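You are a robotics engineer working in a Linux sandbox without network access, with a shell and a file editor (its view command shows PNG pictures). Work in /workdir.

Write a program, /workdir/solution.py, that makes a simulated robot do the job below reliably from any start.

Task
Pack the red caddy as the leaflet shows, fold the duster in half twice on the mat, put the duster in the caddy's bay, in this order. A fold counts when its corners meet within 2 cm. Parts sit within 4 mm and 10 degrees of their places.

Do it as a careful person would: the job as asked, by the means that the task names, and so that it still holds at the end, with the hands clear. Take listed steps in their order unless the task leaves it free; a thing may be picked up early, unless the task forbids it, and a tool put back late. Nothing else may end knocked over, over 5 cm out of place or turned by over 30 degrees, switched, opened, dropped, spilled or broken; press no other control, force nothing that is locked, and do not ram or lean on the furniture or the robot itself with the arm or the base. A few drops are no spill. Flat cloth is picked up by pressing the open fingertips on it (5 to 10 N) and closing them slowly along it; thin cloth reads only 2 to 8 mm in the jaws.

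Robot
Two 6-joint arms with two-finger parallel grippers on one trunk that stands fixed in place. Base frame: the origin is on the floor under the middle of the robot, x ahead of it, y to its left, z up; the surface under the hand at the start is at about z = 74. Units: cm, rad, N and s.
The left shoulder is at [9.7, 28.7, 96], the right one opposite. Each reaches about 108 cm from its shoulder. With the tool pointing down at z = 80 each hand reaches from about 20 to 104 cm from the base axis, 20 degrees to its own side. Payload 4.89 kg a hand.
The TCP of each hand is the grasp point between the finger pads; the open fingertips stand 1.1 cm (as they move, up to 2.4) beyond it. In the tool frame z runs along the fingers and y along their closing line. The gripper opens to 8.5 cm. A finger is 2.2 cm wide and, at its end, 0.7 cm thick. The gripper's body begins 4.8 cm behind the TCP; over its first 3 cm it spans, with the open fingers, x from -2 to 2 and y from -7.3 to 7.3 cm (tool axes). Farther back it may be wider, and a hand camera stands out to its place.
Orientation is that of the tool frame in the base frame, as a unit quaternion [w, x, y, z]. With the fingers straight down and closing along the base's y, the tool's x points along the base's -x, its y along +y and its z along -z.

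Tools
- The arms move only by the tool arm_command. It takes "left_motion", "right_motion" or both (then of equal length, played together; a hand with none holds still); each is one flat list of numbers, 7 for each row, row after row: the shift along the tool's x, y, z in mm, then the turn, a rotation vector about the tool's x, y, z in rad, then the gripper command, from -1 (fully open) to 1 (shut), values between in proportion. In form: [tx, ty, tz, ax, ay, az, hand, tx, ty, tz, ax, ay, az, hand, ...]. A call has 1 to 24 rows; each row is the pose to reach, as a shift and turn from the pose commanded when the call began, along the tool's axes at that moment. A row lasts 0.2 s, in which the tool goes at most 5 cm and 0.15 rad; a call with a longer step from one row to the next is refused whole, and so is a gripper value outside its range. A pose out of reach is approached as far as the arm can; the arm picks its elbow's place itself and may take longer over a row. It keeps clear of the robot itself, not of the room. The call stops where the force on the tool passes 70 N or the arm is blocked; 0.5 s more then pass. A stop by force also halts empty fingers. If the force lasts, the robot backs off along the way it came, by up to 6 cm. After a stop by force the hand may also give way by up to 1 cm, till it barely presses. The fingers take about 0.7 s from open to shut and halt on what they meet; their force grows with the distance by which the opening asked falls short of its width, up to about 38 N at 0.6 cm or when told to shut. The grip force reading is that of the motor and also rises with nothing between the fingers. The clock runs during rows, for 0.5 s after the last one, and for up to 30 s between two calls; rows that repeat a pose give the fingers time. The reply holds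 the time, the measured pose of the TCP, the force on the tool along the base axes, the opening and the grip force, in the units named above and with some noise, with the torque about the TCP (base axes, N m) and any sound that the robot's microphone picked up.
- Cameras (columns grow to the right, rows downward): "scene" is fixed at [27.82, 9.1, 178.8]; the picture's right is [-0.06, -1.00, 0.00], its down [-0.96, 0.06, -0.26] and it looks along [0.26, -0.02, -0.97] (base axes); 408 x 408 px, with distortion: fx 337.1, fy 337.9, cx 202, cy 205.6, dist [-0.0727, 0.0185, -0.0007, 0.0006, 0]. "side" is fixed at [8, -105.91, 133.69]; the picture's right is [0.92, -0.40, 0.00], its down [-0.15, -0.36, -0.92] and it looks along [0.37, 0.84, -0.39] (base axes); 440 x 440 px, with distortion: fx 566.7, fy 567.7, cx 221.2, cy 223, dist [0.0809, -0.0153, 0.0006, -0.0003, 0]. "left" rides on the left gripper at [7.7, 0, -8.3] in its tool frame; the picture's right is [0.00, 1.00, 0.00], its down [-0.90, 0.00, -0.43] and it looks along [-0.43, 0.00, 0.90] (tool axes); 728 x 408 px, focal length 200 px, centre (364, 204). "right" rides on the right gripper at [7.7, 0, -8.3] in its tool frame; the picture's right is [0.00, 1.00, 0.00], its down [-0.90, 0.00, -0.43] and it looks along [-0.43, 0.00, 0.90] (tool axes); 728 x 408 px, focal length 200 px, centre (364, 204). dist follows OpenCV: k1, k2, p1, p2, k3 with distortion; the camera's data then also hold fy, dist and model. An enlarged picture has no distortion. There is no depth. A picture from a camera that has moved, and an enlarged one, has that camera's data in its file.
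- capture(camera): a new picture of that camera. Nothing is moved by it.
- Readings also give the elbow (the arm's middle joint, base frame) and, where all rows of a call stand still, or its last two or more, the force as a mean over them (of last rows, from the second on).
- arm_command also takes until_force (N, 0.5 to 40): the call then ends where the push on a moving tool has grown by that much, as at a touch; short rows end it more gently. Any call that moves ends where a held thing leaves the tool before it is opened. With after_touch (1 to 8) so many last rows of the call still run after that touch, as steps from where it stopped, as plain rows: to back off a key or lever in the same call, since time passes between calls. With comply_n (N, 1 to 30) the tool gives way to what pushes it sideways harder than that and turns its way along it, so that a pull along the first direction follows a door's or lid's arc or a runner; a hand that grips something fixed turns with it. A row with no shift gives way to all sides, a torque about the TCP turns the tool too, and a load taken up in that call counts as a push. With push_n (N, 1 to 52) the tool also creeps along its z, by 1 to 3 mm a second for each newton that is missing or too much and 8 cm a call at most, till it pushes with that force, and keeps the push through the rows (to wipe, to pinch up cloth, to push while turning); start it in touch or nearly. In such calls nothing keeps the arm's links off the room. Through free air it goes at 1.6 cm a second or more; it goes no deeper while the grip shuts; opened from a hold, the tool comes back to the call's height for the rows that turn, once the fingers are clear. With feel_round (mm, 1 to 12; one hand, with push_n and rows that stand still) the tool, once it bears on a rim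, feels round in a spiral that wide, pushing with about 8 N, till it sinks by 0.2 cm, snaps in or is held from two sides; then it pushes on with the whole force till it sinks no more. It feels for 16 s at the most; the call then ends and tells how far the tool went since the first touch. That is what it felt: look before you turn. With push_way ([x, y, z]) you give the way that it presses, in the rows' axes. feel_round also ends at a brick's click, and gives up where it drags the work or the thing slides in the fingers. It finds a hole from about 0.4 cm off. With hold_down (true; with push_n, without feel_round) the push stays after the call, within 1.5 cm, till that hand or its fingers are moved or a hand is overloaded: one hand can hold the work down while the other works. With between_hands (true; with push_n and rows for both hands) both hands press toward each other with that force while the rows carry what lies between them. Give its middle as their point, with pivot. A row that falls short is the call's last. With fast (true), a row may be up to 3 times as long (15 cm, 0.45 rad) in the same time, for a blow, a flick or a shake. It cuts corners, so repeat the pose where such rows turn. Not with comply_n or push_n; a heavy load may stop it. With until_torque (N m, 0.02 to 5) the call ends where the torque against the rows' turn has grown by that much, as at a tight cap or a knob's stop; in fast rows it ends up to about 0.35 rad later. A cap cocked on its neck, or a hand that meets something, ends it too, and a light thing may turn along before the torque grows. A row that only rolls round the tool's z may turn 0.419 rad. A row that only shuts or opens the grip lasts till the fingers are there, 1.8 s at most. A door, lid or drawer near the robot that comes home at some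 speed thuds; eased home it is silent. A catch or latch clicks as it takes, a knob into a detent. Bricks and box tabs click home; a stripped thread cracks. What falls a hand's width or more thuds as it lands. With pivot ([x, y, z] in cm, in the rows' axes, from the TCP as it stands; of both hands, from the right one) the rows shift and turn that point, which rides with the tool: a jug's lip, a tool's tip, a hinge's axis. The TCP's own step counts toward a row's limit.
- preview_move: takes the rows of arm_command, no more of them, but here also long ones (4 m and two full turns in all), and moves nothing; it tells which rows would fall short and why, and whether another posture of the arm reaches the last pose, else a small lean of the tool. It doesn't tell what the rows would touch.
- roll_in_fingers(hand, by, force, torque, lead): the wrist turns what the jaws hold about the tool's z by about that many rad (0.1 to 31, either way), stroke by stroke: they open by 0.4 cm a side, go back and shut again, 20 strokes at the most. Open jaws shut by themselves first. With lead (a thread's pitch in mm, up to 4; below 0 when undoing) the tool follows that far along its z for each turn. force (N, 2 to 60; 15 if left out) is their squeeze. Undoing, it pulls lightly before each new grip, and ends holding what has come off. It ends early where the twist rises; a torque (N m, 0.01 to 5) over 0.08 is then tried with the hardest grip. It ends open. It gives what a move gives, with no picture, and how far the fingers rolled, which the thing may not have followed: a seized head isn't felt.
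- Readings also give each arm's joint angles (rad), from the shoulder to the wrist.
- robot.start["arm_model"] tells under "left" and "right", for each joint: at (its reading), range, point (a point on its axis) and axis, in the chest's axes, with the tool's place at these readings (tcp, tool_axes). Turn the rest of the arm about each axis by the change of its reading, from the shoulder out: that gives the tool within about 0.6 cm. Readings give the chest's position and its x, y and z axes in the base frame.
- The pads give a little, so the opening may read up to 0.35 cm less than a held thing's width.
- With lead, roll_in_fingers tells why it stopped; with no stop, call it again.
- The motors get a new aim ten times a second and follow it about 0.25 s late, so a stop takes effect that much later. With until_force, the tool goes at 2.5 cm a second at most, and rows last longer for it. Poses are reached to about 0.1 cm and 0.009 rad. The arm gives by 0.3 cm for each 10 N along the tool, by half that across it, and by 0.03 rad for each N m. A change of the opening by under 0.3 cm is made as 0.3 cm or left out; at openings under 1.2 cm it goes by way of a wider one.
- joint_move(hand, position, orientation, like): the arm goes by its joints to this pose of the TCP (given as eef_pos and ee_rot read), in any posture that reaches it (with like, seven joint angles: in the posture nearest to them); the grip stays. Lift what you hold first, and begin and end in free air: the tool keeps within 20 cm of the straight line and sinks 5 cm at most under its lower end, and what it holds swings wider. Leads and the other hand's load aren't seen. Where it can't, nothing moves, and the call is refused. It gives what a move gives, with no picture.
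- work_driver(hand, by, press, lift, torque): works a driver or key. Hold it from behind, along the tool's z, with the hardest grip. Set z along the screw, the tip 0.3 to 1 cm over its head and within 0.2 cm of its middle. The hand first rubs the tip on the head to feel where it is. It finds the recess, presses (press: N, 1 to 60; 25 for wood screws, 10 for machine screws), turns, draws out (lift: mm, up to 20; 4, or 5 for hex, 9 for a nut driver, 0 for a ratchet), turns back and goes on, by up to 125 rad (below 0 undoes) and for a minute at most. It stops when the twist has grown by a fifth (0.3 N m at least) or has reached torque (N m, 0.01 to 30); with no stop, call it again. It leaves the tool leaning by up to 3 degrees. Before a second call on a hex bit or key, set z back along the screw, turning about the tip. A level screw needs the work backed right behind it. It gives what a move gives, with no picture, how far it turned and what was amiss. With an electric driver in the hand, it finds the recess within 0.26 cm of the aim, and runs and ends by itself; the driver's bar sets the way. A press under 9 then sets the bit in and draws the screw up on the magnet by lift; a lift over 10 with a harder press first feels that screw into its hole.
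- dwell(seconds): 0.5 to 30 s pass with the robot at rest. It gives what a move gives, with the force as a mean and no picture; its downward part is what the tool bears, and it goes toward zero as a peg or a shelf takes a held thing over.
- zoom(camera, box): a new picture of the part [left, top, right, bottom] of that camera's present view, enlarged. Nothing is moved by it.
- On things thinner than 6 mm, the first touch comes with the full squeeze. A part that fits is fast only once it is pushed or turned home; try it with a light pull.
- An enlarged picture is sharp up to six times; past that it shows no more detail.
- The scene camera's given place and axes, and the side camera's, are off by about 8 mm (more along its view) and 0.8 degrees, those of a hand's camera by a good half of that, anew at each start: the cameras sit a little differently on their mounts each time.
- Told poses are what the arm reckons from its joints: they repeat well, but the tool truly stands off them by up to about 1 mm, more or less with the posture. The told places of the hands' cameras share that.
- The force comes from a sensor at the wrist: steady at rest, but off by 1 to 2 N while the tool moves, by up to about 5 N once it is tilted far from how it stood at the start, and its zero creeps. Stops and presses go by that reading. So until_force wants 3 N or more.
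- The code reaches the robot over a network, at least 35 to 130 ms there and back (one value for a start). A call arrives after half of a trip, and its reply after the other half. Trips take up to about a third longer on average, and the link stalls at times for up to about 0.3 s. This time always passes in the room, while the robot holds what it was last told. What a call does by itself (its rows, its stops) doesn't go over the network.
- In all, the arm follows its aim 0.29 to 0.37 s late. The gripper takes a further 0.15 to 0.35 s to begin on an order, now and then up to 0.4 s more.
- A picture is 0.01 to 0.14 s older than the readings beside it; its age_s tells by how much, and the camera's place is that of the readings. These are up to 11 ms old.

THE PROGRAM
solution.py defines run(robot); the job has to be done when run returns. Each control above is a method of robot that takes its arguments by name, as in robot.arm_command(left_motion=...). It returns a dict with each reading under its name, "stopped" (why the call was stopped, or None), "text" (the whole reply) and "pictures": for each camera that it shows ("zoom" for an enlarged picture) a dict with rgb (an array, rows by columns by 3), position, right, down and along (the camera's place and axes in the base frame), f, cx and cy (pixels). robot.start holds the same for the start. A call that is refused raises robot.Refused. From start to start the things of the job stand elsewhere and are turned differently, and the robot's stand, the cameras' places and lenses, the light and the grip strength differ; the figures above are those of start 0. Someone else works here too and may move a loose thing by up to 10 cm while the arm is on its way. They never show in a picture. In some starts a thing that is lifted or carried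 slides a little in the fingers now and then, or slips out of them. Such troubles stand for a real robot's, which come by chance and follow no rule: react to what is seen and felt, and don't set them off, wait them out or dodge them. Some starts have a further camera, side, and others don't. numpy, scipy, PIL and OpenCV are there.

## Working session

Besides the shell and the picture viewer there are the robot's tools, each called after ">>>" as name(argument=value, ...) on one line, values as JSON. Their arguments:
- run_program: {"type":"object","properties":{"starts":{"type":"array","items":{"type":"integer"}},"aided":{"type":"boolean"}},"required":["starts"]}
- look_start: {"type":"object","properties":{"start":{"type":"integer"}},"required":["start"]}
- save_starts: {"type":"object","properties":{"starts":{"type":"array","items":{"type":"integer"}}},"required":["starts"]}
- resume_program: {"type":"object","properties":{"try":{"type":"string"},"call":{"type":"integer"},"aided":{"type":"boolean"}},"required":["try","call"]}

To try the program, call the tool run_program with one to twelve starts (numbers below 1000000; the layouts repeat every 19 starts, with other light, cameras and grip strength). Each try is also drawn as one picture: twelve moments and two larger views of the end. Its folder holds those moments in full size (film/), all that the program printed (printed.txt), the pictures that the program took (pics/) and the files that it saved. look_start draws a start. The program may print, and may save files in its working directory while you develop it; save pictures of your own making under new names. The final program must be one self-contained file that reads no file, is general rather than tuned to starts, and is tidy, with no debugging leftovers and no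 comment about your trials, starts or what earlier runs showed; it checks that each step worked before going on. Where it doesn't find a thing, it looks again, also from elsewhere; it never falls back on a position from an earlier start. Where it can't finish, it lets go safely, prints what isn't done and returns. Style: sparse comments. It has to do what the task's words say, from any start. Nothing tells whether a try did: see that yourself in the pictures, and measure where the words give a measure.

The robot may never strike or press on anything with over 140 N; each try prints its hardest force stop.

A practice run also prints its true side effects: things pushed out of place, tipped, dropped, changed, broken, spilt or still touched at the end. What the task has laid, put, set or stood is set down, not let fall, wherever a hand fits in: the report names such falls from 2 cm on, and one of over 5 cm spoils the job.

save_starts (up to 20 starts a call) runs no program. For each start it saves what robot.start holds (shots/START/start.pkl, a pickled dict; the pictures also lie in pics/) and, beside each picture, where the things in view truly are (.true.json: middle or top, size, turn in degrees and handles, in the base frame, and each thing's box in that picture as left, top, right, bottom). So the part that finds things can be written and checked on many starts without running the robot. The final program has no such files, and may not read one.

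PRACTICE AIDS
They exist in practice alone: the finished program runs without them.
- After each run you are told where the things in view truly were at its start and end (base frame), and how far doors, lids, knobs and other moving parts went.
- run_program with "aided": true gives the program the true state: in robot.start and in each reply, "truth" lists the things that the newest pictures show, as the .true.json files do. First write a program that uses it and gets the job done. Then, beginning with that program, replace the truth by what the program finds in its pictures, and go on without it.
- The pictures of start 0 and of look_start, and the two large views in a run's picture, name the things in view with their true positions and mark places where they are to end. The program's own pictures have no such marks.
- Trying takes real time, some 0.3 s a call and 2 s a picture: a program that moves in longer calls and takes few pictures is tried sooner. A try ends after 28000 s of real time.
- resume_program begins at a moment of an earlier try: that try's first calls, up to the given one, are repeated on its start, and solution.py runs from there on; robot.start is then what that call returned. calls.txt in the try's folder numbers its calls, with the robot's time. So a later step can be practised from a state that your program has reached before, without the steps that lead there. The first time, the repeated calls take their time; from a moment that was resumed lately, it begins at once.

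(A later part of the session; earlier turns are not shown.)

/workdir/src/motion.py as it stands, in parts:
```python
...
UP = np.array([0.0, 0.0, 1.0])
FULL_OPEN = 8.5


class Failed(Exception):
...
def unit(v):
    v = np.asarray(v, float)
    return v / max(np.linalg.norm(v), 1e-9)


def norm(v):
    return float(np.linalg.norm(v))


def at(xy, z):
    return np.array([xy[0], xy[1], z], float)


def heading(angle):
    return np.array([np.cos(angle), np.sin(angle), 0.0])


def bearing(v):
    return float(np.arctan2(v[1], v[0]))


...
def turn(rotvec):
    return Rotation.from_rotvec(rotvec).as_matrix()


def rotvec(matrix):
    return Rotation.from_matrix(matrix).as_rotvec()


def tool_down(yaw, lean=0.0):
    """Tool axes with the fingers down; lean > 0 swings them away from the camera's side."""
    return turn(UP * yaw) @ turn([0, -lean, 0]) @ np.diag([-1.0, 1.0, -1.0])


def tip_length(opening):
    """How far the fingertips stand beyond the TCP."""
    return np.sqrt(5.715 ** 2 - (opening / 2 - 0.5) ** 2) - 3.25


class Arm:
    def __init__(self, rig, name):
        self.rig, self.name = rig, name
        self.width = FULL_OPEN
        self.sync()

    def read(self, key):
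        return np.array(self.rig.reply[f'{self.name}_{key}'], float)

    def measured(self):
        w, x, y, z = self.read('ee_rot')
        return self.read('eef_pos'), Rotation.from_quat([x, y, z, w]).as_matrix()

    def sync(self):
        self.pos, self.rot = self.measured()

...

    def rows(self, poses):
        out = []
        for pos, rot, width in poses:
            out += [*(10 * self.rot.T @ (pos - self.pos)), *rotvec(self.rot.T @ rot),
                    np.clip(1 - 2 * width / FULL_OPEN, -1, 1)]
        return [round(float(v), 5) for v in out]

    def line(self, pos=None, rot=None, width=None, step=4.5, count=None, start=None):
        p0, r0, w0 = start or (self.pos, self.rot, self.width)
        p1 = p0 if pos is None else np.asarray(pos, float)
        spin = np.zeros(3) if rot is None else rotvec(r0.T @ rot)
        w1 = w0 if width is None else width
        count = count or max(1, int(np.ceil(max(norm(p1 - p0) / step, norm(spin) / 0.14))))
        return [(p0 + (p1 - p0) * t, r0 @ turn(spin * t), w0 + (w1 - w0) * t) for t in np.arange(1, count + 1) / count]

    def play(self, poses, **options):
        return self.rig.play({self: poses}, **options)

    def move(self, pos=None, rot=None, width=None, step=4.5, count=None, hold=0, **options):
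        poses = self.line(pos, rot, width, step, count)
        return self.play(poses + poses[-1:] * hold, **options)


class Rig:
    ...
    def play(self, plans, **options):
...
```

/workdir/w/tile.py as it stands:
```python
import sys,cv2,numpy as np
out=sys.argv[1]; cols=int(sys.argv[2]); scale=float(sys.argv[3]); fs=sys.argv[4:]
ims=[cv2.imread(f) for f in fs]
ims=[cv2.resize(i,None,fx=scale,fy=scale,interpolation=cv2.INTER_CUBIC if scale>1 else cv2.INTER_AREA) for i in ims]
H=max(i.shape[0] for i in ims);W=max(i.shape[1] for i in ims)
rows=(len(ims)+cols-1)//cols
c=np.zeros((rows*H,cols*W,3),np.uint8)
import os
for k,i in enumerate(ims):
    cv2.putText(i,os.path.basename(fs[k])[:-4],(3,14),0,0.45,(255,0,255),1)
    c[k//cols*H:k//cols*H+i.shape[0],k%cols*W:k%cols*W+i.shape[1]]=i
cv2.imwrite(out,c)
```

>>> run_program(starts=[0], aided=true)

```text
start 0: the program ran to its end; ended at 92 s after 61 calls; force stops 0; side effects: none; picture: runs/003_start0/film.png
truly, at the start (base frame, cm): breakdown caddy middle [56.3, -24.0, 75.3], turned -90.0 degrees; chain lube can middle [66.0, -3.5, 79.4], turned -90.0 degrees; brake fluid bottle middle [66.0, 18.5, 78.4], turned -90.0 degrees; bulb carton middle [66.0, 7.5, 77.3], turned -90.0 degrees; patch tin middle [55.5, 7.5, 75.7], turned -90.0 degrees; fuse carton middle [45.5, -3.5, 75.6], turned -90.0 degrees; tape roll middle [55.5, 18.5, 75.4], turned -90.0 degrees; spark plug carton middle [55.5, -3.5, 75.6], turned -90.0 degrees; box spanner middle [45.5, 12.5, 75.5], turned -90.0 degrees; duster middle [71.2, 39.6, 75.9], its own corners [[62.3, 42.9, 74.5], [66.5, 39.5, 74.1], [67.9, 34.3, 75.4], [75.4, 49.8, 74.1]], 27% lying open; mat top [55.5, 7.5, 74.5], turned -90.0 degrees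; caddy's bay top [47.7, -23.9, 74.3], turned -90.0 degrees; rubber mat middle [55.5, 7.5, 74.2], turned -90.0 degrees; leaflet middle [85.9, 1.3, 87.3], turned -90.0 degrees
truly, at the end (base frame, cm): breakdown caddy middle [56.3, -24.0, 75.3], turned -90.0 degrees; chain lube can middle [66.0, -3.5, 79.4], turned -90.0 degrees; brake fluid bottle middle [66.0, 18.5, 78.4], turned -90.0 degrees; bulb carton middle [66.0, 7.5, 77.3], turned -90.0 degrees; patch tin middle [55.5, 7.5, 75.7], turned -90.0 degrees; fuse carton middle [45.5, -3.5, 75.6], turned -90.0 degrees; tape roll middle [55.5, 18.5, 75.4], turned -90.0 degrees; spark plug carton middle [55.5, -3.5, 75.6], turned -90.0 degrees; box spanner middle [45.5, 12.5, 75.5], turned -90.0 degrees; duster middle [71.2, 39.6, 75.9], its own corners [[62.3, 42.9, 74.5], [66.5, 39.5, 74.1], [67.9, 34.3, 75.4], [75.4, 49.8, 74.1]], 27% lying open; mat top [55.5, 7.5, 74.5], turned -90.0 degrees; caddy's bay top [47.7, -23.9, 74.3], turned -90.0 degrees; rubber mat middle [55.5, 7.5, 74.2], turned -90.0 degrees; leaflet middle [85.9, 1.3, 87.3], turned -90.0 degrees
t hand): the force on the tool changed by as much as was asked; the commanded pose now lies on the row's line, as far along as the tool got [41.31, 0.98, 76.87] [0.7, 0.0, 0.7] 0.0 90.8
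{'stopped': None, 'text': 'right hand would fall short: row 1 (row 1: joint 3 at its end (1 is at the shoulder); short by 24.2 cm and 0.0 rad; no clear posture reaches the last pose from here)', 'right hand would fall short': 'row 1 (row 1: joint 3 at its end (1 is at the shoulder); short by 24.2 cm and 0.0 rad; no clear posture reaches the last pose from here)', 'truth': [{'name': 'breakdown caddy', 'centre': [56.3, -24.0, 75.3], 'size': [20.0, 36.0, 2.6], 'yaw': -90.0, 'tilt': 0, 'foot_top_z': [74.0, 76.6]}, {'name': 'chain lube can', 'centre': [66.0, -3.5, 79.4], 'size': [3.5, 3.5, 9.8], 'yaw': -90.0, 'tilt': 0, 'foot_top_z': [74.5, 84.3]}, {'name': 'brake fluid bottle', 'centre': [66.0, 18.5, 78.4], 'size': [4.4, 2.8, 7.8], 'yaw': -90.0, 'tilt': 0, 'foot_top_z': [74.5, 82.3]}, {'name': 'bulb carton', 'centre': [66.0, 7.5, 77.3], 'size': [3.6, 3.6, 5.6], 'yaw': -90.0, 'tilt': 0, 'foot_top_z': [74.5, 80.1]}, {'name': 'patch tin', 'centre': [55.5, 7.5, 75.7], 'size': [5.0, 5.0, 2.4], 'yaw': -90.0, 'tilt': 0, 'foot_top_z': [74.5, 76.9]}, {'name': 'fuse carton', 'centre': [45.5, -3.5, 75.6], 'size': [2.6, 4.0, 2.2], 'yaw': -90.0, 'tilt': 0, 'foot_top_z': [74.5, 76.7]}, {'name': 'tape roll', 'centre': [55.5, 18.5, 75.4], 'size': [4.2, 4.2, 1.9], 'yaw': -90.0, 'tilt': 0, 'foot_top_z': [74.5, 76.4]}, {'name': 'spark plug carton', 'centre': [55.5, -3.5, 75.6], 'size': [8.0, 2.2, 2.2], 'yaw': -90.0, 'tilt': 0, 'foot_top_z': [74.5, 76.7]}, {'name': 'box spanner', 'centre': [45.5, 12.5, 75.5], 'size': [7.6, 2.3, 2.0], 'yaw': -90.0, 'tilt': 0, 'foot_top_z': [74.5, 76.5]}, {'name': 'duster', 'centre': [71.2, 39.6, 75.9], 'corners': [[63.1, 39.2, 74.6], [74.7, 31.2, 74.1], [80.1, 46.2, 76.3], [75.4, 49.8, 74.1]], 'top_z': 79.0, 'own_corners': [[62.3, 42.9, 74.5], [66.5, 39.5, 74.1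], [67.9, 34.3, 75.4], [75.4, 49.8, 74.1]], 'lies_open': 0.27}, {'name': 'mat', 'top': [55.5, 7.5, 74.5], 'size': [36.0, 33.0], 'yaw': -90.0}, {'name': "caddy's bay", 'top': [47.7, -23.9, 74.3], 'size': [19.2, 18.0], 'yaw': -90.0}, {'name': 'rubber mat', 'centre': [55.5, 7.5, 74.2], 'size': [36.0, 33.0, 0.5], 'yaw': -90.0, 'tilt': 0, 'foot_top_z': [74.0, 74.5]}, {'name': 'leaflet', 'centre': [85.9, 1.3, 87.3], 'size': [42.0, 19.3, 26.5], 'yaw': -90.0, 'tilt': 0, 'foot_top_z': [74.0, 100.5]}], 'pictures': {}}
```

```bash
cd /workdir; d=$(ls -d runs/* | tail -1); cut -c1-400 $d/printed.txt; ls $d/pics
```

```text
view None [61.55, -24.03, 91.72] [0.6, 0.5, 0.1] 8.51 2.1
view None [68.59, -23.98, 89.17] [0.7, 0.3, -0.1] 8.51 4.1
view None [65.29, -27.76, 91.7] [1.0, 0.4, -0.4] 8.51 7.8
view None [65.32, -20.22, 91.71] [0.4, -0.5, -0.5] 8.51 14.3
view None [64.43, -24.02, 85.69] [0.7, 0.0, 0.5] 8.51 17.9
8.5 stopped in row 14 (right hand): the force on the tool changed by as much as was asked; the commanded pose now lies on the row's line, as far along as the tool got [56.28, -43.99, 75.08] [0.6, -0.2, -0.2] 8.51 25.3
clock: 25.3
left_eef_pos: [62.78, 44.13, 102.15]
left_ee_rot: [0.0, -0.001, 1.0, 0.0]
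left_contact_force: [-0.1, 0.3, 0.0]
left_torque: [-0.03, 0.0, 0.0]
left_opening: 8.51
left_finger_force: 0.1
left_joint angles: [-0.276, 0.182, 0.0, 1.684, 1.868, 1.571, -0.274]
left_elbow: [13.61, 43.41, 137.79]

7 stopped in row 12 (right hand): the force on the tool changed by as much as was asked; the commanded pose now lies on the row's line, as far along as the tool got [56.3, -43.99, 75.6] [1.1, 0.3, 1.1] 7.03 30.8
clock: 30.8
left_eef_pos: [62.78, 44.13, 102.15]
left_ee_rot: [0.0, -0.001, 1.0, 0.0]
left_contact_force: [-0.2, 0.2, -0.6]
left_torque: [-0.01, -0.01, 0.0]
left_opening: 8.51
left_finger_force: 0.0
left_joint angles: [-0.276, 0.182, 0.0, 1.684, 1.868, 1.571, -0.274]
left_elbow: [13.61, 43.41, 137.7
5.5 stopped in row 10 (right hand): the force on the tool changed by as much as was asked; the commanded pose now lies on the row's line, as far along as the tool got [56.3, -44.05, 76.01] [0.2, 0.2, 1.5] 5.51 36.0
clock: 36.0
left_eef_pos: [62.78, 44.13, 102.15]
left_ee_rot: [0.0, -0.001, 1.0, 0.0]
left_contact_force: [-0.6, 0.3, -0.5]
left_torque: [-0.05, -0.08, 0.01]
left_opening: 8.51
left_finger_force: 0.1
left_joint angles: [-0.276, 0.182, 0.0, 1.684, 1.868, 1.571, -0.274]
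left_elbow: [13.61, 43.41, 137.
4 stopped in row 9 (right hand): the force on the tool changed by as much as was asked; the commanded pose now lies on the row's line, as far along as the tool got [56.27, -44.04, 76.22] [0.7, 0.5, 1.0] 4.03 40.9
clock: 40.9
left_eef_pos: [62.78, 44.13, 102.15]
left_ee_rot: [0.0, -0.001, 1.0, 0.0]
left_contact_force: [-0.3, 0.3, -0.3]
left_torque: [-0.05, -0.06, 0.0]
left_opening: 8.51
left_finger_force: 0.1
left_joint angles: [-0.276, 0.182, 0.0, 1.684, 1.868, 1.571, -0.274]
left_elbow: [13.61, 43.41, 137.7
2 stopped in row 9 (right hand): the force on the tool changed by as much as was asked; the commanded pose now lies on the row's line, as far along as the tool got [56.4, -43.91, 76.39] [1.1, 0.2, 0.9] 2.04 45.8
clock: 45.8
left_eef_pos: [62.78, 44.13, 102.15]
left_ee_rot: [0.0, -0.001, 1.0, 0.0]
left_contact_force: [-0.5, 0.5, -0.2]
left_torque: [-0.09, -0.09, -0.02]
left_opening: 8.51
left_finger_force: 0.1
left_joint angles: [-0.276, 0.182, 0.0, 1.684, 1.868, 1.571, -0.274]
left_elbow: [13.61, 43.41, 137
0 stopped in row 9 (right hand): the force on the tool changed by as much as was asked; the commanded pose now lies on the row's line, as far along as the tool got [56.25, -44.0, 76.39] [0.5, 0.2, 1.0] 0.0 50.6
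clock: 50.6
left_eef_pos: [62.78, 44.13, 102.15]
left_ee_rot: [0.0, -0.001, 1.0, 0.0]
left_contact_force: [-0.1, 0.5, 0.1]
left_torque: [-0.08, -0.01, -0.01]
left_opening: 8.51
left_finger_force: 0.0
left_joint angles: [-0.276, 0.182, 0.0, 1.684, 1.868, 1.571, -0.274]
left_elbow: [13.61, 43.41, 137.
[9, 6.3, 0] stopped in row 11 (right hand): the force on the tool changed by as much as was asked; the commanded pose now lies on the row's line, as far along as the tool got [65.42, -17.77, 77.78] [0.1, 0.1, 0.9] 0.0 60.2
[12.2, 3, 0] stopped in row 7 (right hand): the force on the tool changed by as much as was asked; the commanded pose now lies on the row's line, as far along as the tool got [68.5, -21.02, 78.77] [0.2, -0.1, 1.0] 0.0 65.3
[-9, 0, 0] stopped in row 15 (right hand): the force on the tool changed by as much as was asked; the commanded pose now lies on the row's line, as far along as the tool got [47.3, -23.93, 76.76] [0.7, 0.3, 1.1] 0.0 72.6
[0.6, 0, 0] stopped in row 7 (right hand): the force on the tool changed by as much as was asked; the commanded pose now lies on the row's line, as far along as the tool got [56.89, -24.07, 78.92] [0.7, 0.0, 0.7] 0.0 78.0
[-9, 9.8, 0] stopped in row 6 (right hand): the force on the tool changed by as much as was asked; the commanded pose now lies on the row's line, as far along as the tool got [47.3, -14.11, 78.98] [0.6, -0.2, 1.0] 0.0 83.6
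[-15, 25, 0] stopped in row 15 (right hand): the force on the tool changed by as much as was asked; the commanded pose now lies on the row's line, as far along as the tool got [41.31, 0.98, 76.87] [0.7, 0.0, 0.7] 0.0 90.8
{'stopped': None, 'text': 'right hand would fall short: row 1 (row 1: joint 3 at its end (1 is at the shoulder); short by 24.2 cm and 0.0 rad; no clear posture reaches the last pose from here)', 'right hand would fall short': 'row 1 (row 1: joint 3 at its end (1 is at the shoulder); short by 24.2 cm and 0.0 rad; no clear posture reaches the last pose from here)', 'truth': [{'name': 'breakdown cadd
000_left.json
000_left.png
000_right.json
000_right.png
000_scene.json
000_scene.png
000_side.json
000_side.png
002_right.json
002_right.png
003_zoom.json
003_zoom.png
005_right.json
005_right.png
006_zoom.json
006_zoom.png
009_right.json
009_right.png
010_zoom.json
010_zoom.png
014_right.json
014_right.png
015_zoom.json
015_zoom.png
017_right.json
017_right.png
018_zoom.json
018_zoom.png
```

```bash
cd /workdir; d=runs/003_start0/pics; python3 w/tile.py w/a.png 2 1 $d/002_right.png $d/003_zoom.png $d/005_right.png $d/006_zoom.png $d/009_right.png $d/010_zoom.png $d/017_right.png $d/018_zoom.png; cat $d/005_right.json $d/006_zoom.json
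```

```text
{"position": [65.16, -24.08, 99.98], "right": [-0.0021, 1.0, -0.0029], "down": [1.0, 0.0021, 0.0017], "along": [0.0017, -0.0029, -1.0], "f": 199.8, "cx": 364.0, "cy": 204.0, "age_s": 0.019}{"position": [65.15, -24.08, 99.98], "right": [-0.002, 1.0, -0.0028], "down": [1.0, 0.002, 0.0019], "along": [0.0019, -0.0028, -1.0], "f": 399.6, "cx": 364.0, "cy": 204.0, "age_s": 0.042}
```

View /workdir/w/a.png

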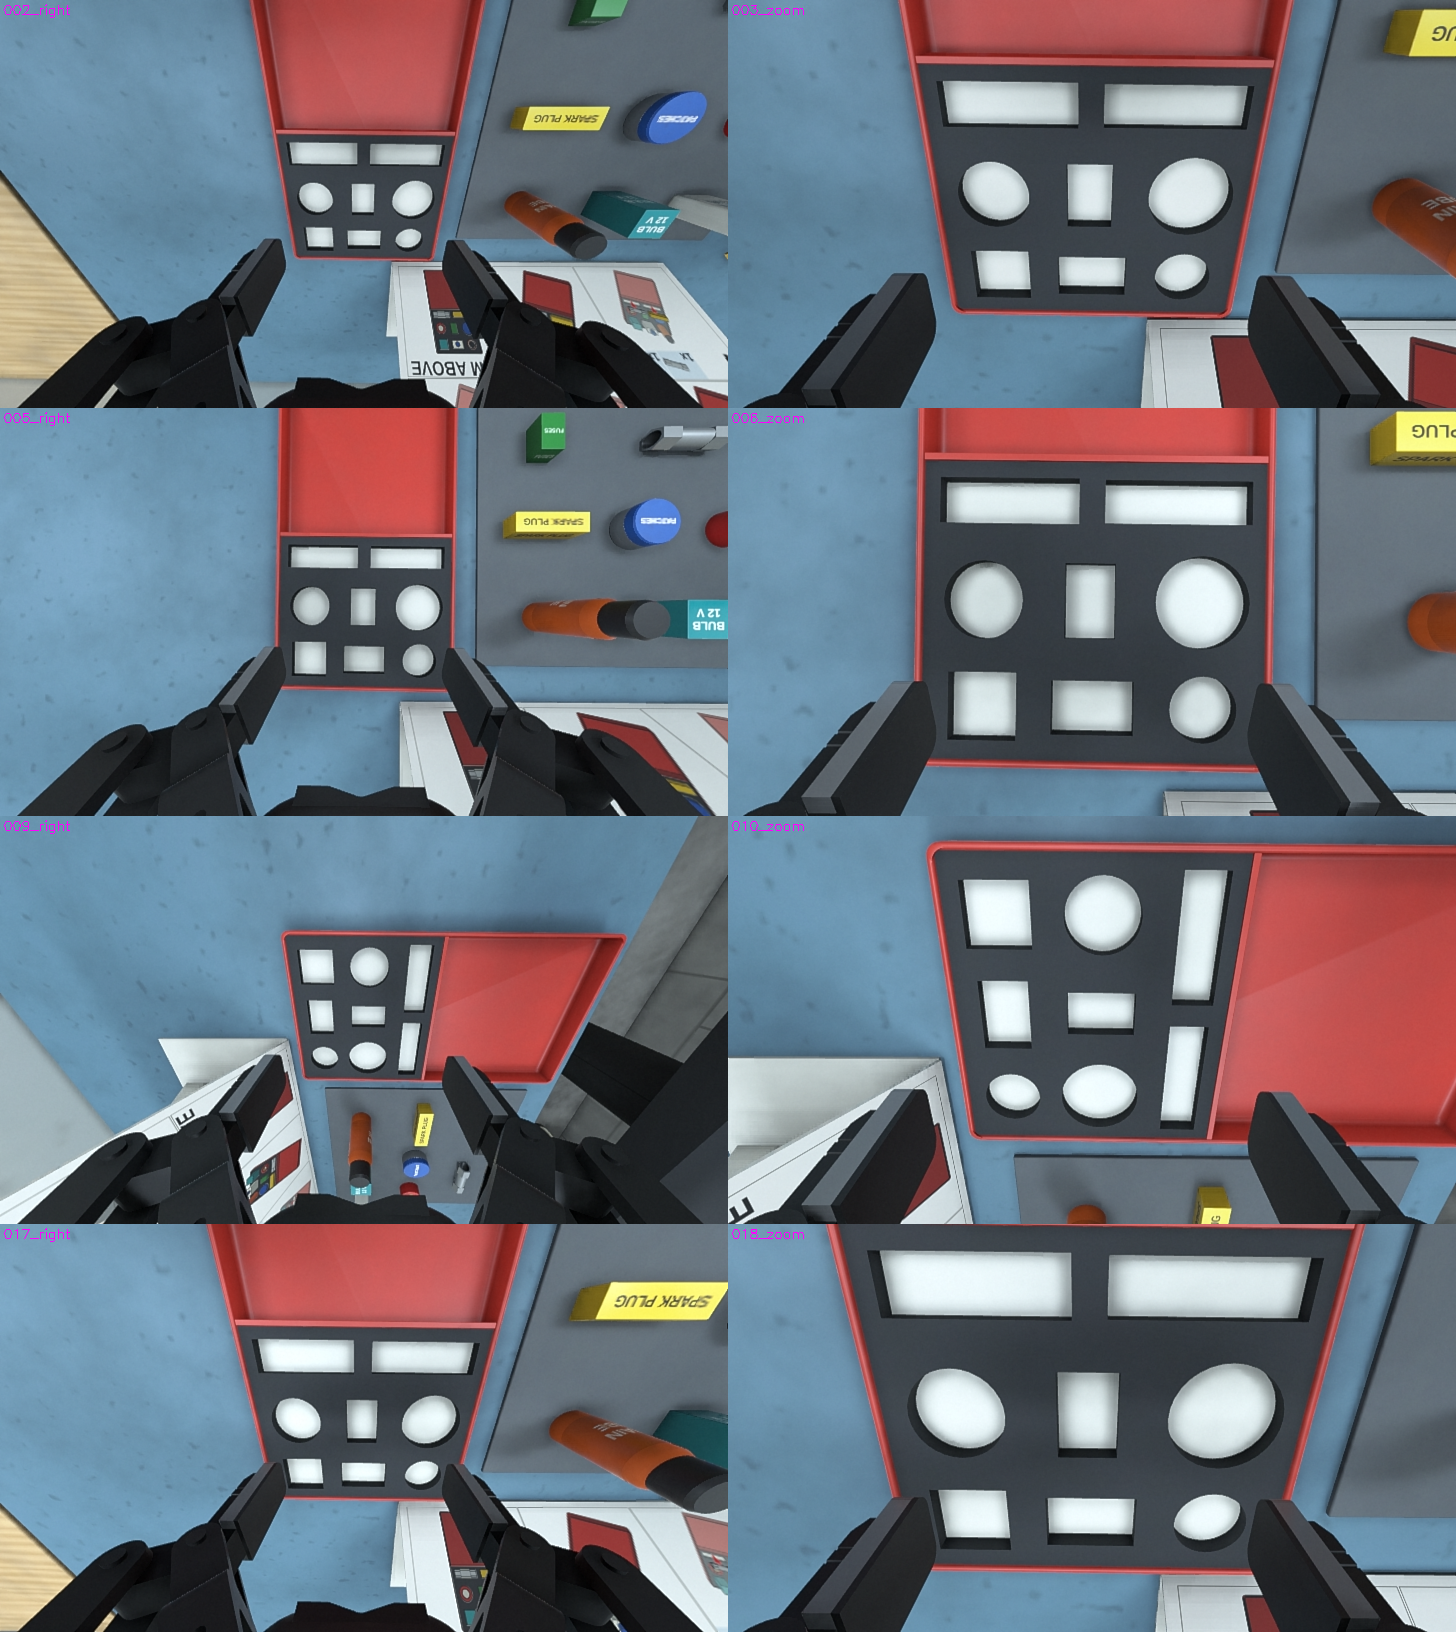

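```bash
cd /workdir; cat > src/view.py <<'E'


class View:
    """A picture with its camera; `fix` is a small turn and shift in the camera's own axes."""

    def __init__(self, picture, fix=np.zeros(6)):
        self.picture, self.rgb = picture, picture['rgb']
        axes = np.array([picture['right'], picture['down'], picture['along']], float).T
        self.axes = axes @ turn(fix[:3])
        self.origin = np.array(picture['position'], float) + axes @ fix[3:]
        self.focal = np.array([picture['f'], picture.get('fy', picture['f'])])
        self.centre = np.array([picture['cx'], picture['cy']]) - 0.5
        self.dist = np.array(picture.get('dist', np.zeros(5)), float)
        self.size = np.array(self.rgb.shape[1::-1])

    def distort(self, p):
        k1, k2, p1, p2, k3 = self.dist
        x, y = p[..., 0], p[..., 1]
        r2 = np.minimum(x * x + y * y, 2.0)
        gain = 1 + r2 * (k1 + r2 * (k2 + r2 * k3))
        return np.stack([x * gain + 2 * p1 * x * y + p2 * (r2 + 2 * x * x),
                         y * gain + p1 * (r2 + 2 * y * y) + 2 * p2 * x * y], -1)

    def project(self, points):
        local = (np.asarray(points, float) - self.origin) @ self.axes
        p = local[..., :2] / np.maximum(local[..., 2:], 1e-3)
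        return (self.distort(p) if self.dist.any() else p) * self.focal + self.centre

    def rays(self, pixels):
        seen = p = (np.asarray(pixels, float) - self.centre) / self.focal
        for _ in range(5 if self.dist.any() else 0):
            p = p + seen - self.distort(p)
        return np.concatenate([p, np.ones_like(p[..., :1])], -1) @ self.axes.T

    def on_level(self, pixels, z):
        rays = self.rays(pixels)
        return self.origin + rays * ((z - self.origin[2]) / np.minimum(rays[..., 2:], -1e-3))


def crossings(field, where):
    """Sub-pixel places, within the mask `where`, at which the field passes through zero."""
    out = []
    for dx, dy in ((1, 0), (0, 1)):
        h, w = field.shape[0] - dy, field.shape[1] - dx
        a, b = field[:h, :w], field[dy:, dx:]
        ys, xs = np.nonzero((a * b < 0) & where[:h, :w])
        t = a[ys, xs] / (a[ys, xs] - b[ys, xs])
        out.append(np.c_[xs + t * dx, ys + t * dy])
    return np.vstack(out)


def outside(points, size):
    """Signed distance from a rectangle (two sizes) or a circle (one size) about the origin."""
    if len(size) == 1:
        return np.linalg.norm(points, axis=-1) - size[0] / 2
    q = np.abs(points) - np.array(size) / 2
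    return np.linalg.norm(np.maximum(q, 0), axis=-1) + np.minimum(q.max(-1), 0)
E
cat > w/common.py <<'E'
import json,cv2,numpy as np,os,glob,pickle,sys
def load(path):
    d=json.load(open(path[:-4]+'.json')); d['rgb']=cv2.imread(path)[:,:,::-1].copy(); return d
E
cat > w/ba.py <<'E'
exec(open('src/motion.py').read()); exec(open('src/view.py').read()); exec(open('w/common.py').read())
pics=[load(f'runs/003_start0/pics/{n}_zoom.png') for n in ('003','006','010','015','018')]
C=np.array([56.3,-24.0])
P={'can':[14.8,6.2,4.0],'bottle':[14.8,0,3.3,4.9],'bulb':[14.8,-6.2,4.1,4.1],'tin':[9,6.3,5.5],'fuse':[9,0,4.5,3.1],'tape':[9,-6.3,4.7],'plug':[3.4,5,2.7,8.5],'span':[3.4,-5,2.8,8.1]}
names=list(P)
obs=[]
for p in pics:
    v=View(p); g=p['rgb'].min(2).astype(float)
    yy,xx=np.mgrid[:g.shape[0],:g.shape[1]]
    W=v.on_level(np.stack([xx,yy],-1),75.9)[...,:2]-C
    for k,n in enumerate(names):
        d=outside(W-P[n][:2],P[n][2:])
        near=d<0.8
        hi=np.percentile(g[near],85); lo=np.percentile(g[near],15)
        px=crossings(g-(hi+lo)/2*0.9,near)
        obs.append((p,k,px[::3]))
x0=np.r_[np.zeros(6),75.39,76.38,np.concatenate([P[n] for n in names])]
def unpack(x):
    out=[];i=8
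    for n in names: out.append(x[i:i+len(P[n])]); i+=len(P[n])
    return out
def res(x):
    Q=unpack(x); r=[]
    for p,k,px in obs:
        v=View(p,x[:6])
        r.append(np.maximum(*[outside(v.on_level(px,z)[:,:2]-C-Q[k][:2],Q[k][2:]) for z in x[6:8]]))
    return np.r_[np.concatenate(r),(x[6]-75.39)*20]
s=least_squares(res,x0,loss='soft_l1',f_scale=0.03)
print(np.median(np.abs(s.fun)),s.x[:8].round(4))
for n,q in zip(names,unpack(s.x)): print(n,q.round(2))
E
python3 w/ba.py
```

```text
0.011277637245506122 [ 2.70000e-03 -1.00000e-02 -1.16000e-02  1.47600e-01  3.02400e-01
  1.15210e+00  7.53895e+01  7.63225e+01]
can [14.56  6.07  3.72]
bottle [14.55 -0.14  3.03  4.62]
bulb [14.54 -6.36  3.83  3.83]
tin [8.56 5.98 5.2 ]
fuse [ 8.54 -0.33  4.22  2.82]
tape [ 8.52 -6.34  4.41]
plug [2.94 4.59 2.43 8.2 ]
span [ 2.91 -4.93  2.55  7.82]
```

```bash
cd /workdir; python3 - <<'E'
s=open('src/motion.py').read()
s=s.replace("- 3.25","- 3.28")
s=s.replace('''        self.width = FULL_OPEN
        self.sync()
''','''        self.width = FULL_OPEN
        self.side = 1 if name == 'left' else -1
        joints = np.array(rig.reply['arm_model'][name]['point'], float)
        self.shoulder = joints[0] + rig.reply['chest position']
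        self.sync()
''')
s=s.replace('''    def rows(self, poses):''','''    def radial(self, pos):
        """Bearing of the arm's plane when the wrist is over pos."""
        out = (pos - self.shoulder)[:2]
        return bearing(out) + self.side * np.arcsin(min(1, WRIST_OFFSET / norm(out)))

    def slack(self, pos, rot):
        """Reach to spare at this tool pose."""
        wrist = pos - WRIST_TO_TCP * rot[:, 2]
        across = heading(self.radial(wrist) + np.pi / 2)
        span = wrist - WRIST_LINK * unit(np.cross(rot[:, 2], across)) - self.shoulder
        return ARM_LENGTH - norm(span - across * (span @ across))

    def within_reach(self, pos, rot, spare=2.0):
        pos = np.array(pos, float)
        for _ in range(80):
            if self.slack(pos, rot) >= spare:
                break
            pos -= at(unit((pos - self.shoulder)[:2]), 0)
        return pos

    def roll(self, pos, rot):
        """Turn of the wrist's last joint from its middle."""
        wrist = pos - WRIST_TO_TCP * rot[:, 2]
        link = unit(np.cross(rot[:, 2], heading(self.radial(wrist) + np.pi / 2)))
        return float(np.arctan2(link @ rot[:, 1], -link @ rot[:, 0]))

    def rows(self, poses):''')
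s=s.replace("FULL_OPEN = 8.5\n","FULL_OPEN = 8.5\nARM_LENGTH, WRIST_OFFSET, WRIST_LINK, WRIST_TO_TCP = 81.7, 13.4, 10.0, 24.2\n")
s=s.replace('''        spin = np.zeros(3) if rot is None else rotvec(r0.T @ rot)
        w1 = w0 if width is None else width
        count = count or max(1, int(np.ceil(max(norm(p1 - p0) / step, norm(spin) / 0.14))))
        return [(p0 + (p1 - p0) * t, r0 @ turn(spin * t), w0 + (w1 - w0) * t) for t in np.arange(1, count + 1) / count]
''','''        r1 = r0 if rot is None else rot
        w1 = w0 if width is None else width
        roll = 0.0
        if norm(rotvec(r0.T @ r1)) > 1.5:
            roll = self.roll(p0, r0) - self.roll(p1, r1)
        swing = rotvec(r0.T @ r1 @ turn(-UP * roll))
        count = max(count or 1, int(np.ceil(max(norm(p1 - p0) / step, (norm(swing) + abs(roll)) / 0.145))))
        return [(p0 + (p1 - p0) * t, r0 @ turn(swing * t) @ turn(UP * roll * t), w0 + (w1 - w0) * t)
                for t in np.arange(1, count + 1) / count]
''')
s=s.replace('''    def move(self, pos=None''','''    def path(self, *legs):
        poses = []
        for leg in legs:
            poses += self.line(**leg, start=poses[-1] if poses else None)
        return poses

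    def follow(self, *legs, **options):
        return self.play(self.path(*legs), **options)

    def move(self, pos=None''')
open('src/motion.py','w').write(s)
E
cat >> src/view.py <<'E'


class Camera:
    def __init__(self, rig, name, arm=None):
        self.rig, self.name, self.arm = rig, name, arm
        self.first = rig.robot.start['pictures'][name]
        self.fix = np.zeros(6)
        if arm:
            pos, rot = arm.measured()
            self.mount = {key: rot.T @ self.first[key] for key in ('right', 'down', 'along')}
            self.offset = rot.T @ (self.first['position'] - pos)

    def present(self):
        picture = dict(self.first)
        if self.arm:
            pos, rot = self.arm.measured()
            picture.update({key: rot @ axis for key, axis in self.mount.items()}, position=pos + rot @ self.offset)
        return View(picture, self.fix)

    def whole(self):
        return View(self.rig.robot.capture(camera=self.name)['pictures'][self.name], self.fix)

    def close_up(self, points):
        """An enlarged picture that holds these points."""
        view = self.present()
        pixels = np.clip(view.project(points), 0, view.size)
        low, high = pixels.min(0), pixels.max(0)
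        share = max(((high - low) / view.size).max(), 1 / 6)
        if share > 0.9:
            return self.whole()
        half = view.size * share / 2
        middle = np.clip((low + high) / 2, half, view.size - half)
        box = [int(round(v)) for v in (*(middle - half), *(middle + half))]
        return View(self.rig.robot.zoom(camera=self.name, box=box)['pictures']['zoom'], self.fix)


def place(pose, points):
    """From the flat frame (x, y, yaw) of a thing to the base frame."""
    points = np.array(points, float)
    c, s = np.cos(pose[2]), np.sin(pose[2])
    points[..., :2] = points[..., :2] @ np.array([[c, s], [-s, c]]) + pose[:2]
    return points


def local(pose, points):
    c, s = np.cos(pose[2]), np.sin(pose[2])
    return (np.asarray(points, float)[..., :2] - pose[:2]) @ np.array([[c, -s], [s, c]])


def block(centre, half, low, high):
    return np.array([[centre[0] + a * half[0], centre[1] + b * half[1], z]
                     for a in (-1, 1) for b in (-1, 1) for z in (low, high)], float)
E
cat > w/t1.py <<'E'
exec(open('src/motion.py').read()); exec(open('src/view.py').read()); exec(open('w/common.py').read())
class R: pass
r=R(); r.start=pickle.load(open('shots/0/start.pkl','rb'))
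rig=Rig(r)
for a in (rig.left,rig.right):
    print(a.shoulder,a.radial(a.pos),a.slack(a.pos,a.rot),a.roll(a.pos,a.rot),a.roll(a.pos,tool_down(1.0)))
    m=r.start['arm_model'][a.name]; p=np.array(m['point']); n=np.array(m['axis'][1]); d=p[4]-p[1]; print(81.7-norm(d-n*(d@n)))
    a.rot=tool_down(2.5); L=a.line(rot=tool_down(-2.5)); print(len(L),[round(a.roll(p,r),2) for p,r,w in L])
a=rig.right
print(a.slack(np.array([111.3-24.2,1,77.]),tool_down(0)))
E
python3 w/t1.py
```

```text
[ 6.02 42.   96.01] 0.27566957871494585 27.264200054064958 0.2736695793816121 -0.7243304212850541
27.243645998593536
9 [-2.37, -2.51, -2.65, -2.79, -2.94, -3.08, 3.06, 2.92, 2.78]
[  6.02 -42.    96.01] 0.33010527729842665 24.671297062654645 0.3301052772984265 -0.6698947227015735
24.641618887390834
9 [-2.31, -2.46, -2.6, -2.74, -2.88, -3.03, 3.12, 2.97, 2.83]
0.740267020492368
```

```bash
cd /workdir; sed -i 's/roll = self.roll(p0, r0) - self.roll(p1, r1)/roll = self.roll(p1, r1) - self.roll(p0, r0)/' src/motion.py; python3 w/t1.py | tail -2 | cut -c1-200
cat > src/things.py <<'E'


# Heights over the table and places in the caddy's frame: x toward its far end, y to its left.
MAT_TOP, POCKET_FLOOR, FOAM_TOP, RIM_TOP, BAY_FLOOR = 0.5, 1.4, 2.35, 2.6, 0.3
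MAT_SIZE, CADDY_SIZE, BAY_SIZE, BAY_PLACE = (33.0, 36.0), (36.0, 20.0), (18.0, 19.2), (-8.6, 0.0)
TABLE = 74.0


class Part:
    def __init__(self, name, size, height, pocket, grip_height, closing):
        self.name, self.size, self.height, self.pocket = name, size, height, np.array(pocket)
        self.pocket_size = tuple(s + 0.22 for s in size)
        self.grip_height, self.closing = grip_height, closing
        self.width = size[0] if len(size) == 1 else size[closing]


PARTS = [
    Part('bulb carton', (3.6, 3.6), 5.6, (14.59, -6.22), 3.0, 1),
    Part('brake fluid bottle', (2.8, 4.4), 7.8, (14.55, 0.0), 3.4, 1),
    Part('chain lube can', (3.5,), 9.8, (14.51, 6.21), 5.0, 1),
    Part('tape roll', (4.2,), 1.9, (8.57, -6.26), 0.75, 1),
    Part('fuse carton', (4.0, 2.6), 2.2, (8.54, -0.25), 0.85, 1),
    Part('patch tin', (5.0,), 2.4, (8.51, 6.06), 0.9, 1),
    Part('box spanner', (2.3, 7.6), 2.0, (2.95, -4.9), 0.65, 0),
    Part('spark plug carton', (2.2, 8.0), 2.2, (2.9, 4.62), 0.85, 0),
]


def pocket_edges(view, caddy, parts):
    """Pixels on the outlines of the white pocket floors."""
    grey = view.rgb.min(2).astype(float)
    grid = np.stack(np.meshgrid(np.arange(view.size[0]), np.arange(view.size[1])), -1)
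    flat = local(caddy, view.on_level(grid, TABLE + (POCKET_FLOOR + FOAM_TOP) / 2))
    found = []
    for part in parts:
        away = outside(flat - part.pocket, part.pocket_size)
        core, near = away < -0.6, away < 0.9
        if core.sum() < 12:
            continue
        white, black = np.percentile(grey[core], 60), np.percentile(grey[near], 15)
        if white < black + 50:
            continue
        count, labels = cv2.connectedComponents((grey > 0.45 * (white + black)).astype(np.uint8))
        votes = np.bincount(labels[core], minlength=count)
        votes[0] = 0
        blob = cv2.dilate((labels == votes.argmax()).astype(np.uint8), np.ones((3, 3), np.uint8)) > 0
        pixels = crossings(grey - 0.45 * (white + black), blob & (away < 2.0))
        if len(pixels) > 12:
            found.append((part, pixels[::max(1, len(pixels) // 70)]))
    return found


def pocket_misfit(view, caddy, edges):
    return np.concatenate([
        np.maximum(*[outside(local(caddy, view.on_level(pixels, TABLE + z)) - part.pocket, part.pocket_size)
                     for z in (POCKET_FLOOR, FOAM_TOP)]) for part, pixels in edges])


FIX_SPREAD = np.array([0.01, 0.01, 0.01, 0.5, 0.5, 1.0])


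def calibrate_on_pockets(pictures, caddy):
    state = np.r_[caddy, np.zeros(6)]
    for scale in (0.3, 0.04):
        edges = [pocket_edges(View(p, state[3:]), state[:3], PARTS) for p in pictures]

        def misfit(x):
            return np.concatenate([pocket_misfit(View(p, x[3:]), x[:3], e) for p, e in zip(pictures, edges) if e]
                                  + [0.03 * x[3:] / FIX_SPREAD])
        result = least_squares(misfit, state, loss='soft_l1', f_scale=scale)
        state = result.x
    return state[:3], state[3:], np.percentile(np.abs(result.fun), 75)


def fit_caddy(view, caddy, parts):
    for scale in (0.3, 0.04):
        edges = pocket_edges(view, caddy, parts)
        if not edges:
            return None
        result = least_squares(lambda x: pocket_misfit(view, x, edges), caddy, loss='soft_l1', f_scale=scale)
        caddy = result.x
    return caddy, np.percentile(np.abs(result.fun), 75)
E
cat > src/exp2.py <<'E'

import pickle
def run(robot):
    rig=Rig(robot); a=rig.right; cam=Camera(rig,'right',a); scene=Camera(rig,'scene')
    def truth(): return {t['name']:t for t in rig.reply['truth']}
    T=truth()
    c=T['breakdown caddy']; caddy=np.r_[c['centre'][:2],np.radians(c['yaw']+90)]
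    def show(*tag): print(*tag,(rig.reply['stopped'] or '')[:20],rig.reply['right_eef_pos'],rig.reply['right_contact_force'],rig.reply['right_opening'],rig.reply['clock'])
    foam=lambda: place(caddy,block((9,0),(10,10.5),75,77))
    pics=[]
    for yaw in (-1.4,1.4,0):
        R=tool_down(caddy[2]+yaw)
        p=a.within_reach(place(caddy,[9,0,91])-3*heading(caddy[2]+yaw),R)
        a.move(p,R,hold=1)
        pics.append(cam.close_up(foam()).picture)
    caddy,cam.fix,q=calibrate_on_pockets(pics,caddy); print(caddy,cam.fix,q)
    for i,part in enumerate(PARTS):
        t=truth()[part.name]; c=np.array(t['centre']); yaw=np.radians(t['yaw']+90)
        dy=0 if part.closing==1 else np.pi/2
        R=tool_down(yaw+dy); reach=tip_length(part.width)
        zg=74.5+part.grip_height+reach
        clear=88.5 if i<3 else 84
        a.move(at(a.pos,max(a.pos[2],90)))
        a.follow(dict(pos=at(c,a.pos[2]),rot=R,width=min(8.5,part.width+3)),dict(pos=at(c,max(zg+7,74.5+part.height+5))),dict(count=1))
        cam.close_up(block(c,(6,6),74.5,74.5+part.height))
        t=truth()[part.name]; c=np.array(t['centre'])
        a.follow(dict(pos=at(c,a.pos[2])),dict(pos=at(c,zg),step=2.5),dict(count=1))
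        a.move(width=0)
        show(part.name,'grip')
        lift=max(4.5, 4.5)
        tgt=place(caddy,np.r_[part.pocket,zg+lift+ (3 if i==2 else 0)])
        a.move(at(c,zg+lift)); 
        cam.close_up(block(c,(6,6),74.5,74.5+part.height+lift))
        a.follow(dict(pos=at(c,zg+12)),dict(pos=at(tgt,zg+12),rot=tool_down(caddy[2]+dy)),dict(pos=at(tgt,zg+6)),dict(count=1))
        show('over',truth().get(part.name))
        v=cam.close_up(foam()); r=fit_caddy(v,caddy,PARTS[i:]); print(r)
        if r: caddy=r[0]
        tgt=place(caddy,np.r_[part.pocket,zg+1.85+0.5])
        a.follow(dict(pos=tgt,rot=tool_down(caddy[2]+dy),step=2),dict(count=2))
        show('above',tgt.round(2))
        a.move(at(tgt,zg+0.6),step=0.25,until_force=4)
        show('touch',round(a.pos[2]-zg-0.9,2))
        if a.pos[2]-zg-0.9>0.6:
            a.move(count=3,push_n=8,feel_round=4); print(rig.reply['text'][-400:]); show('felt',round(a.pos[2]-zg-0.9,2))
        a.move(width=part.width+0.9)
        a.move(at(a.pos,92))
        cam.close_up(foam())
        print(truth().get(part.name))
    a.move([45,-45,105],tool_down(0))
    rig.left.move([45,50,105])
    scene.close_up(block((62,5),(30,45),74,75))
E
cat src/motion.py src/view.py src/things.py src/exp2.py > solution.py
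```

```text
9 [-2.31, -2.46, -2.6, -2.74, -2.88, -3.03, 3.12, 2.97, 2.83]
0.740267020492368
```

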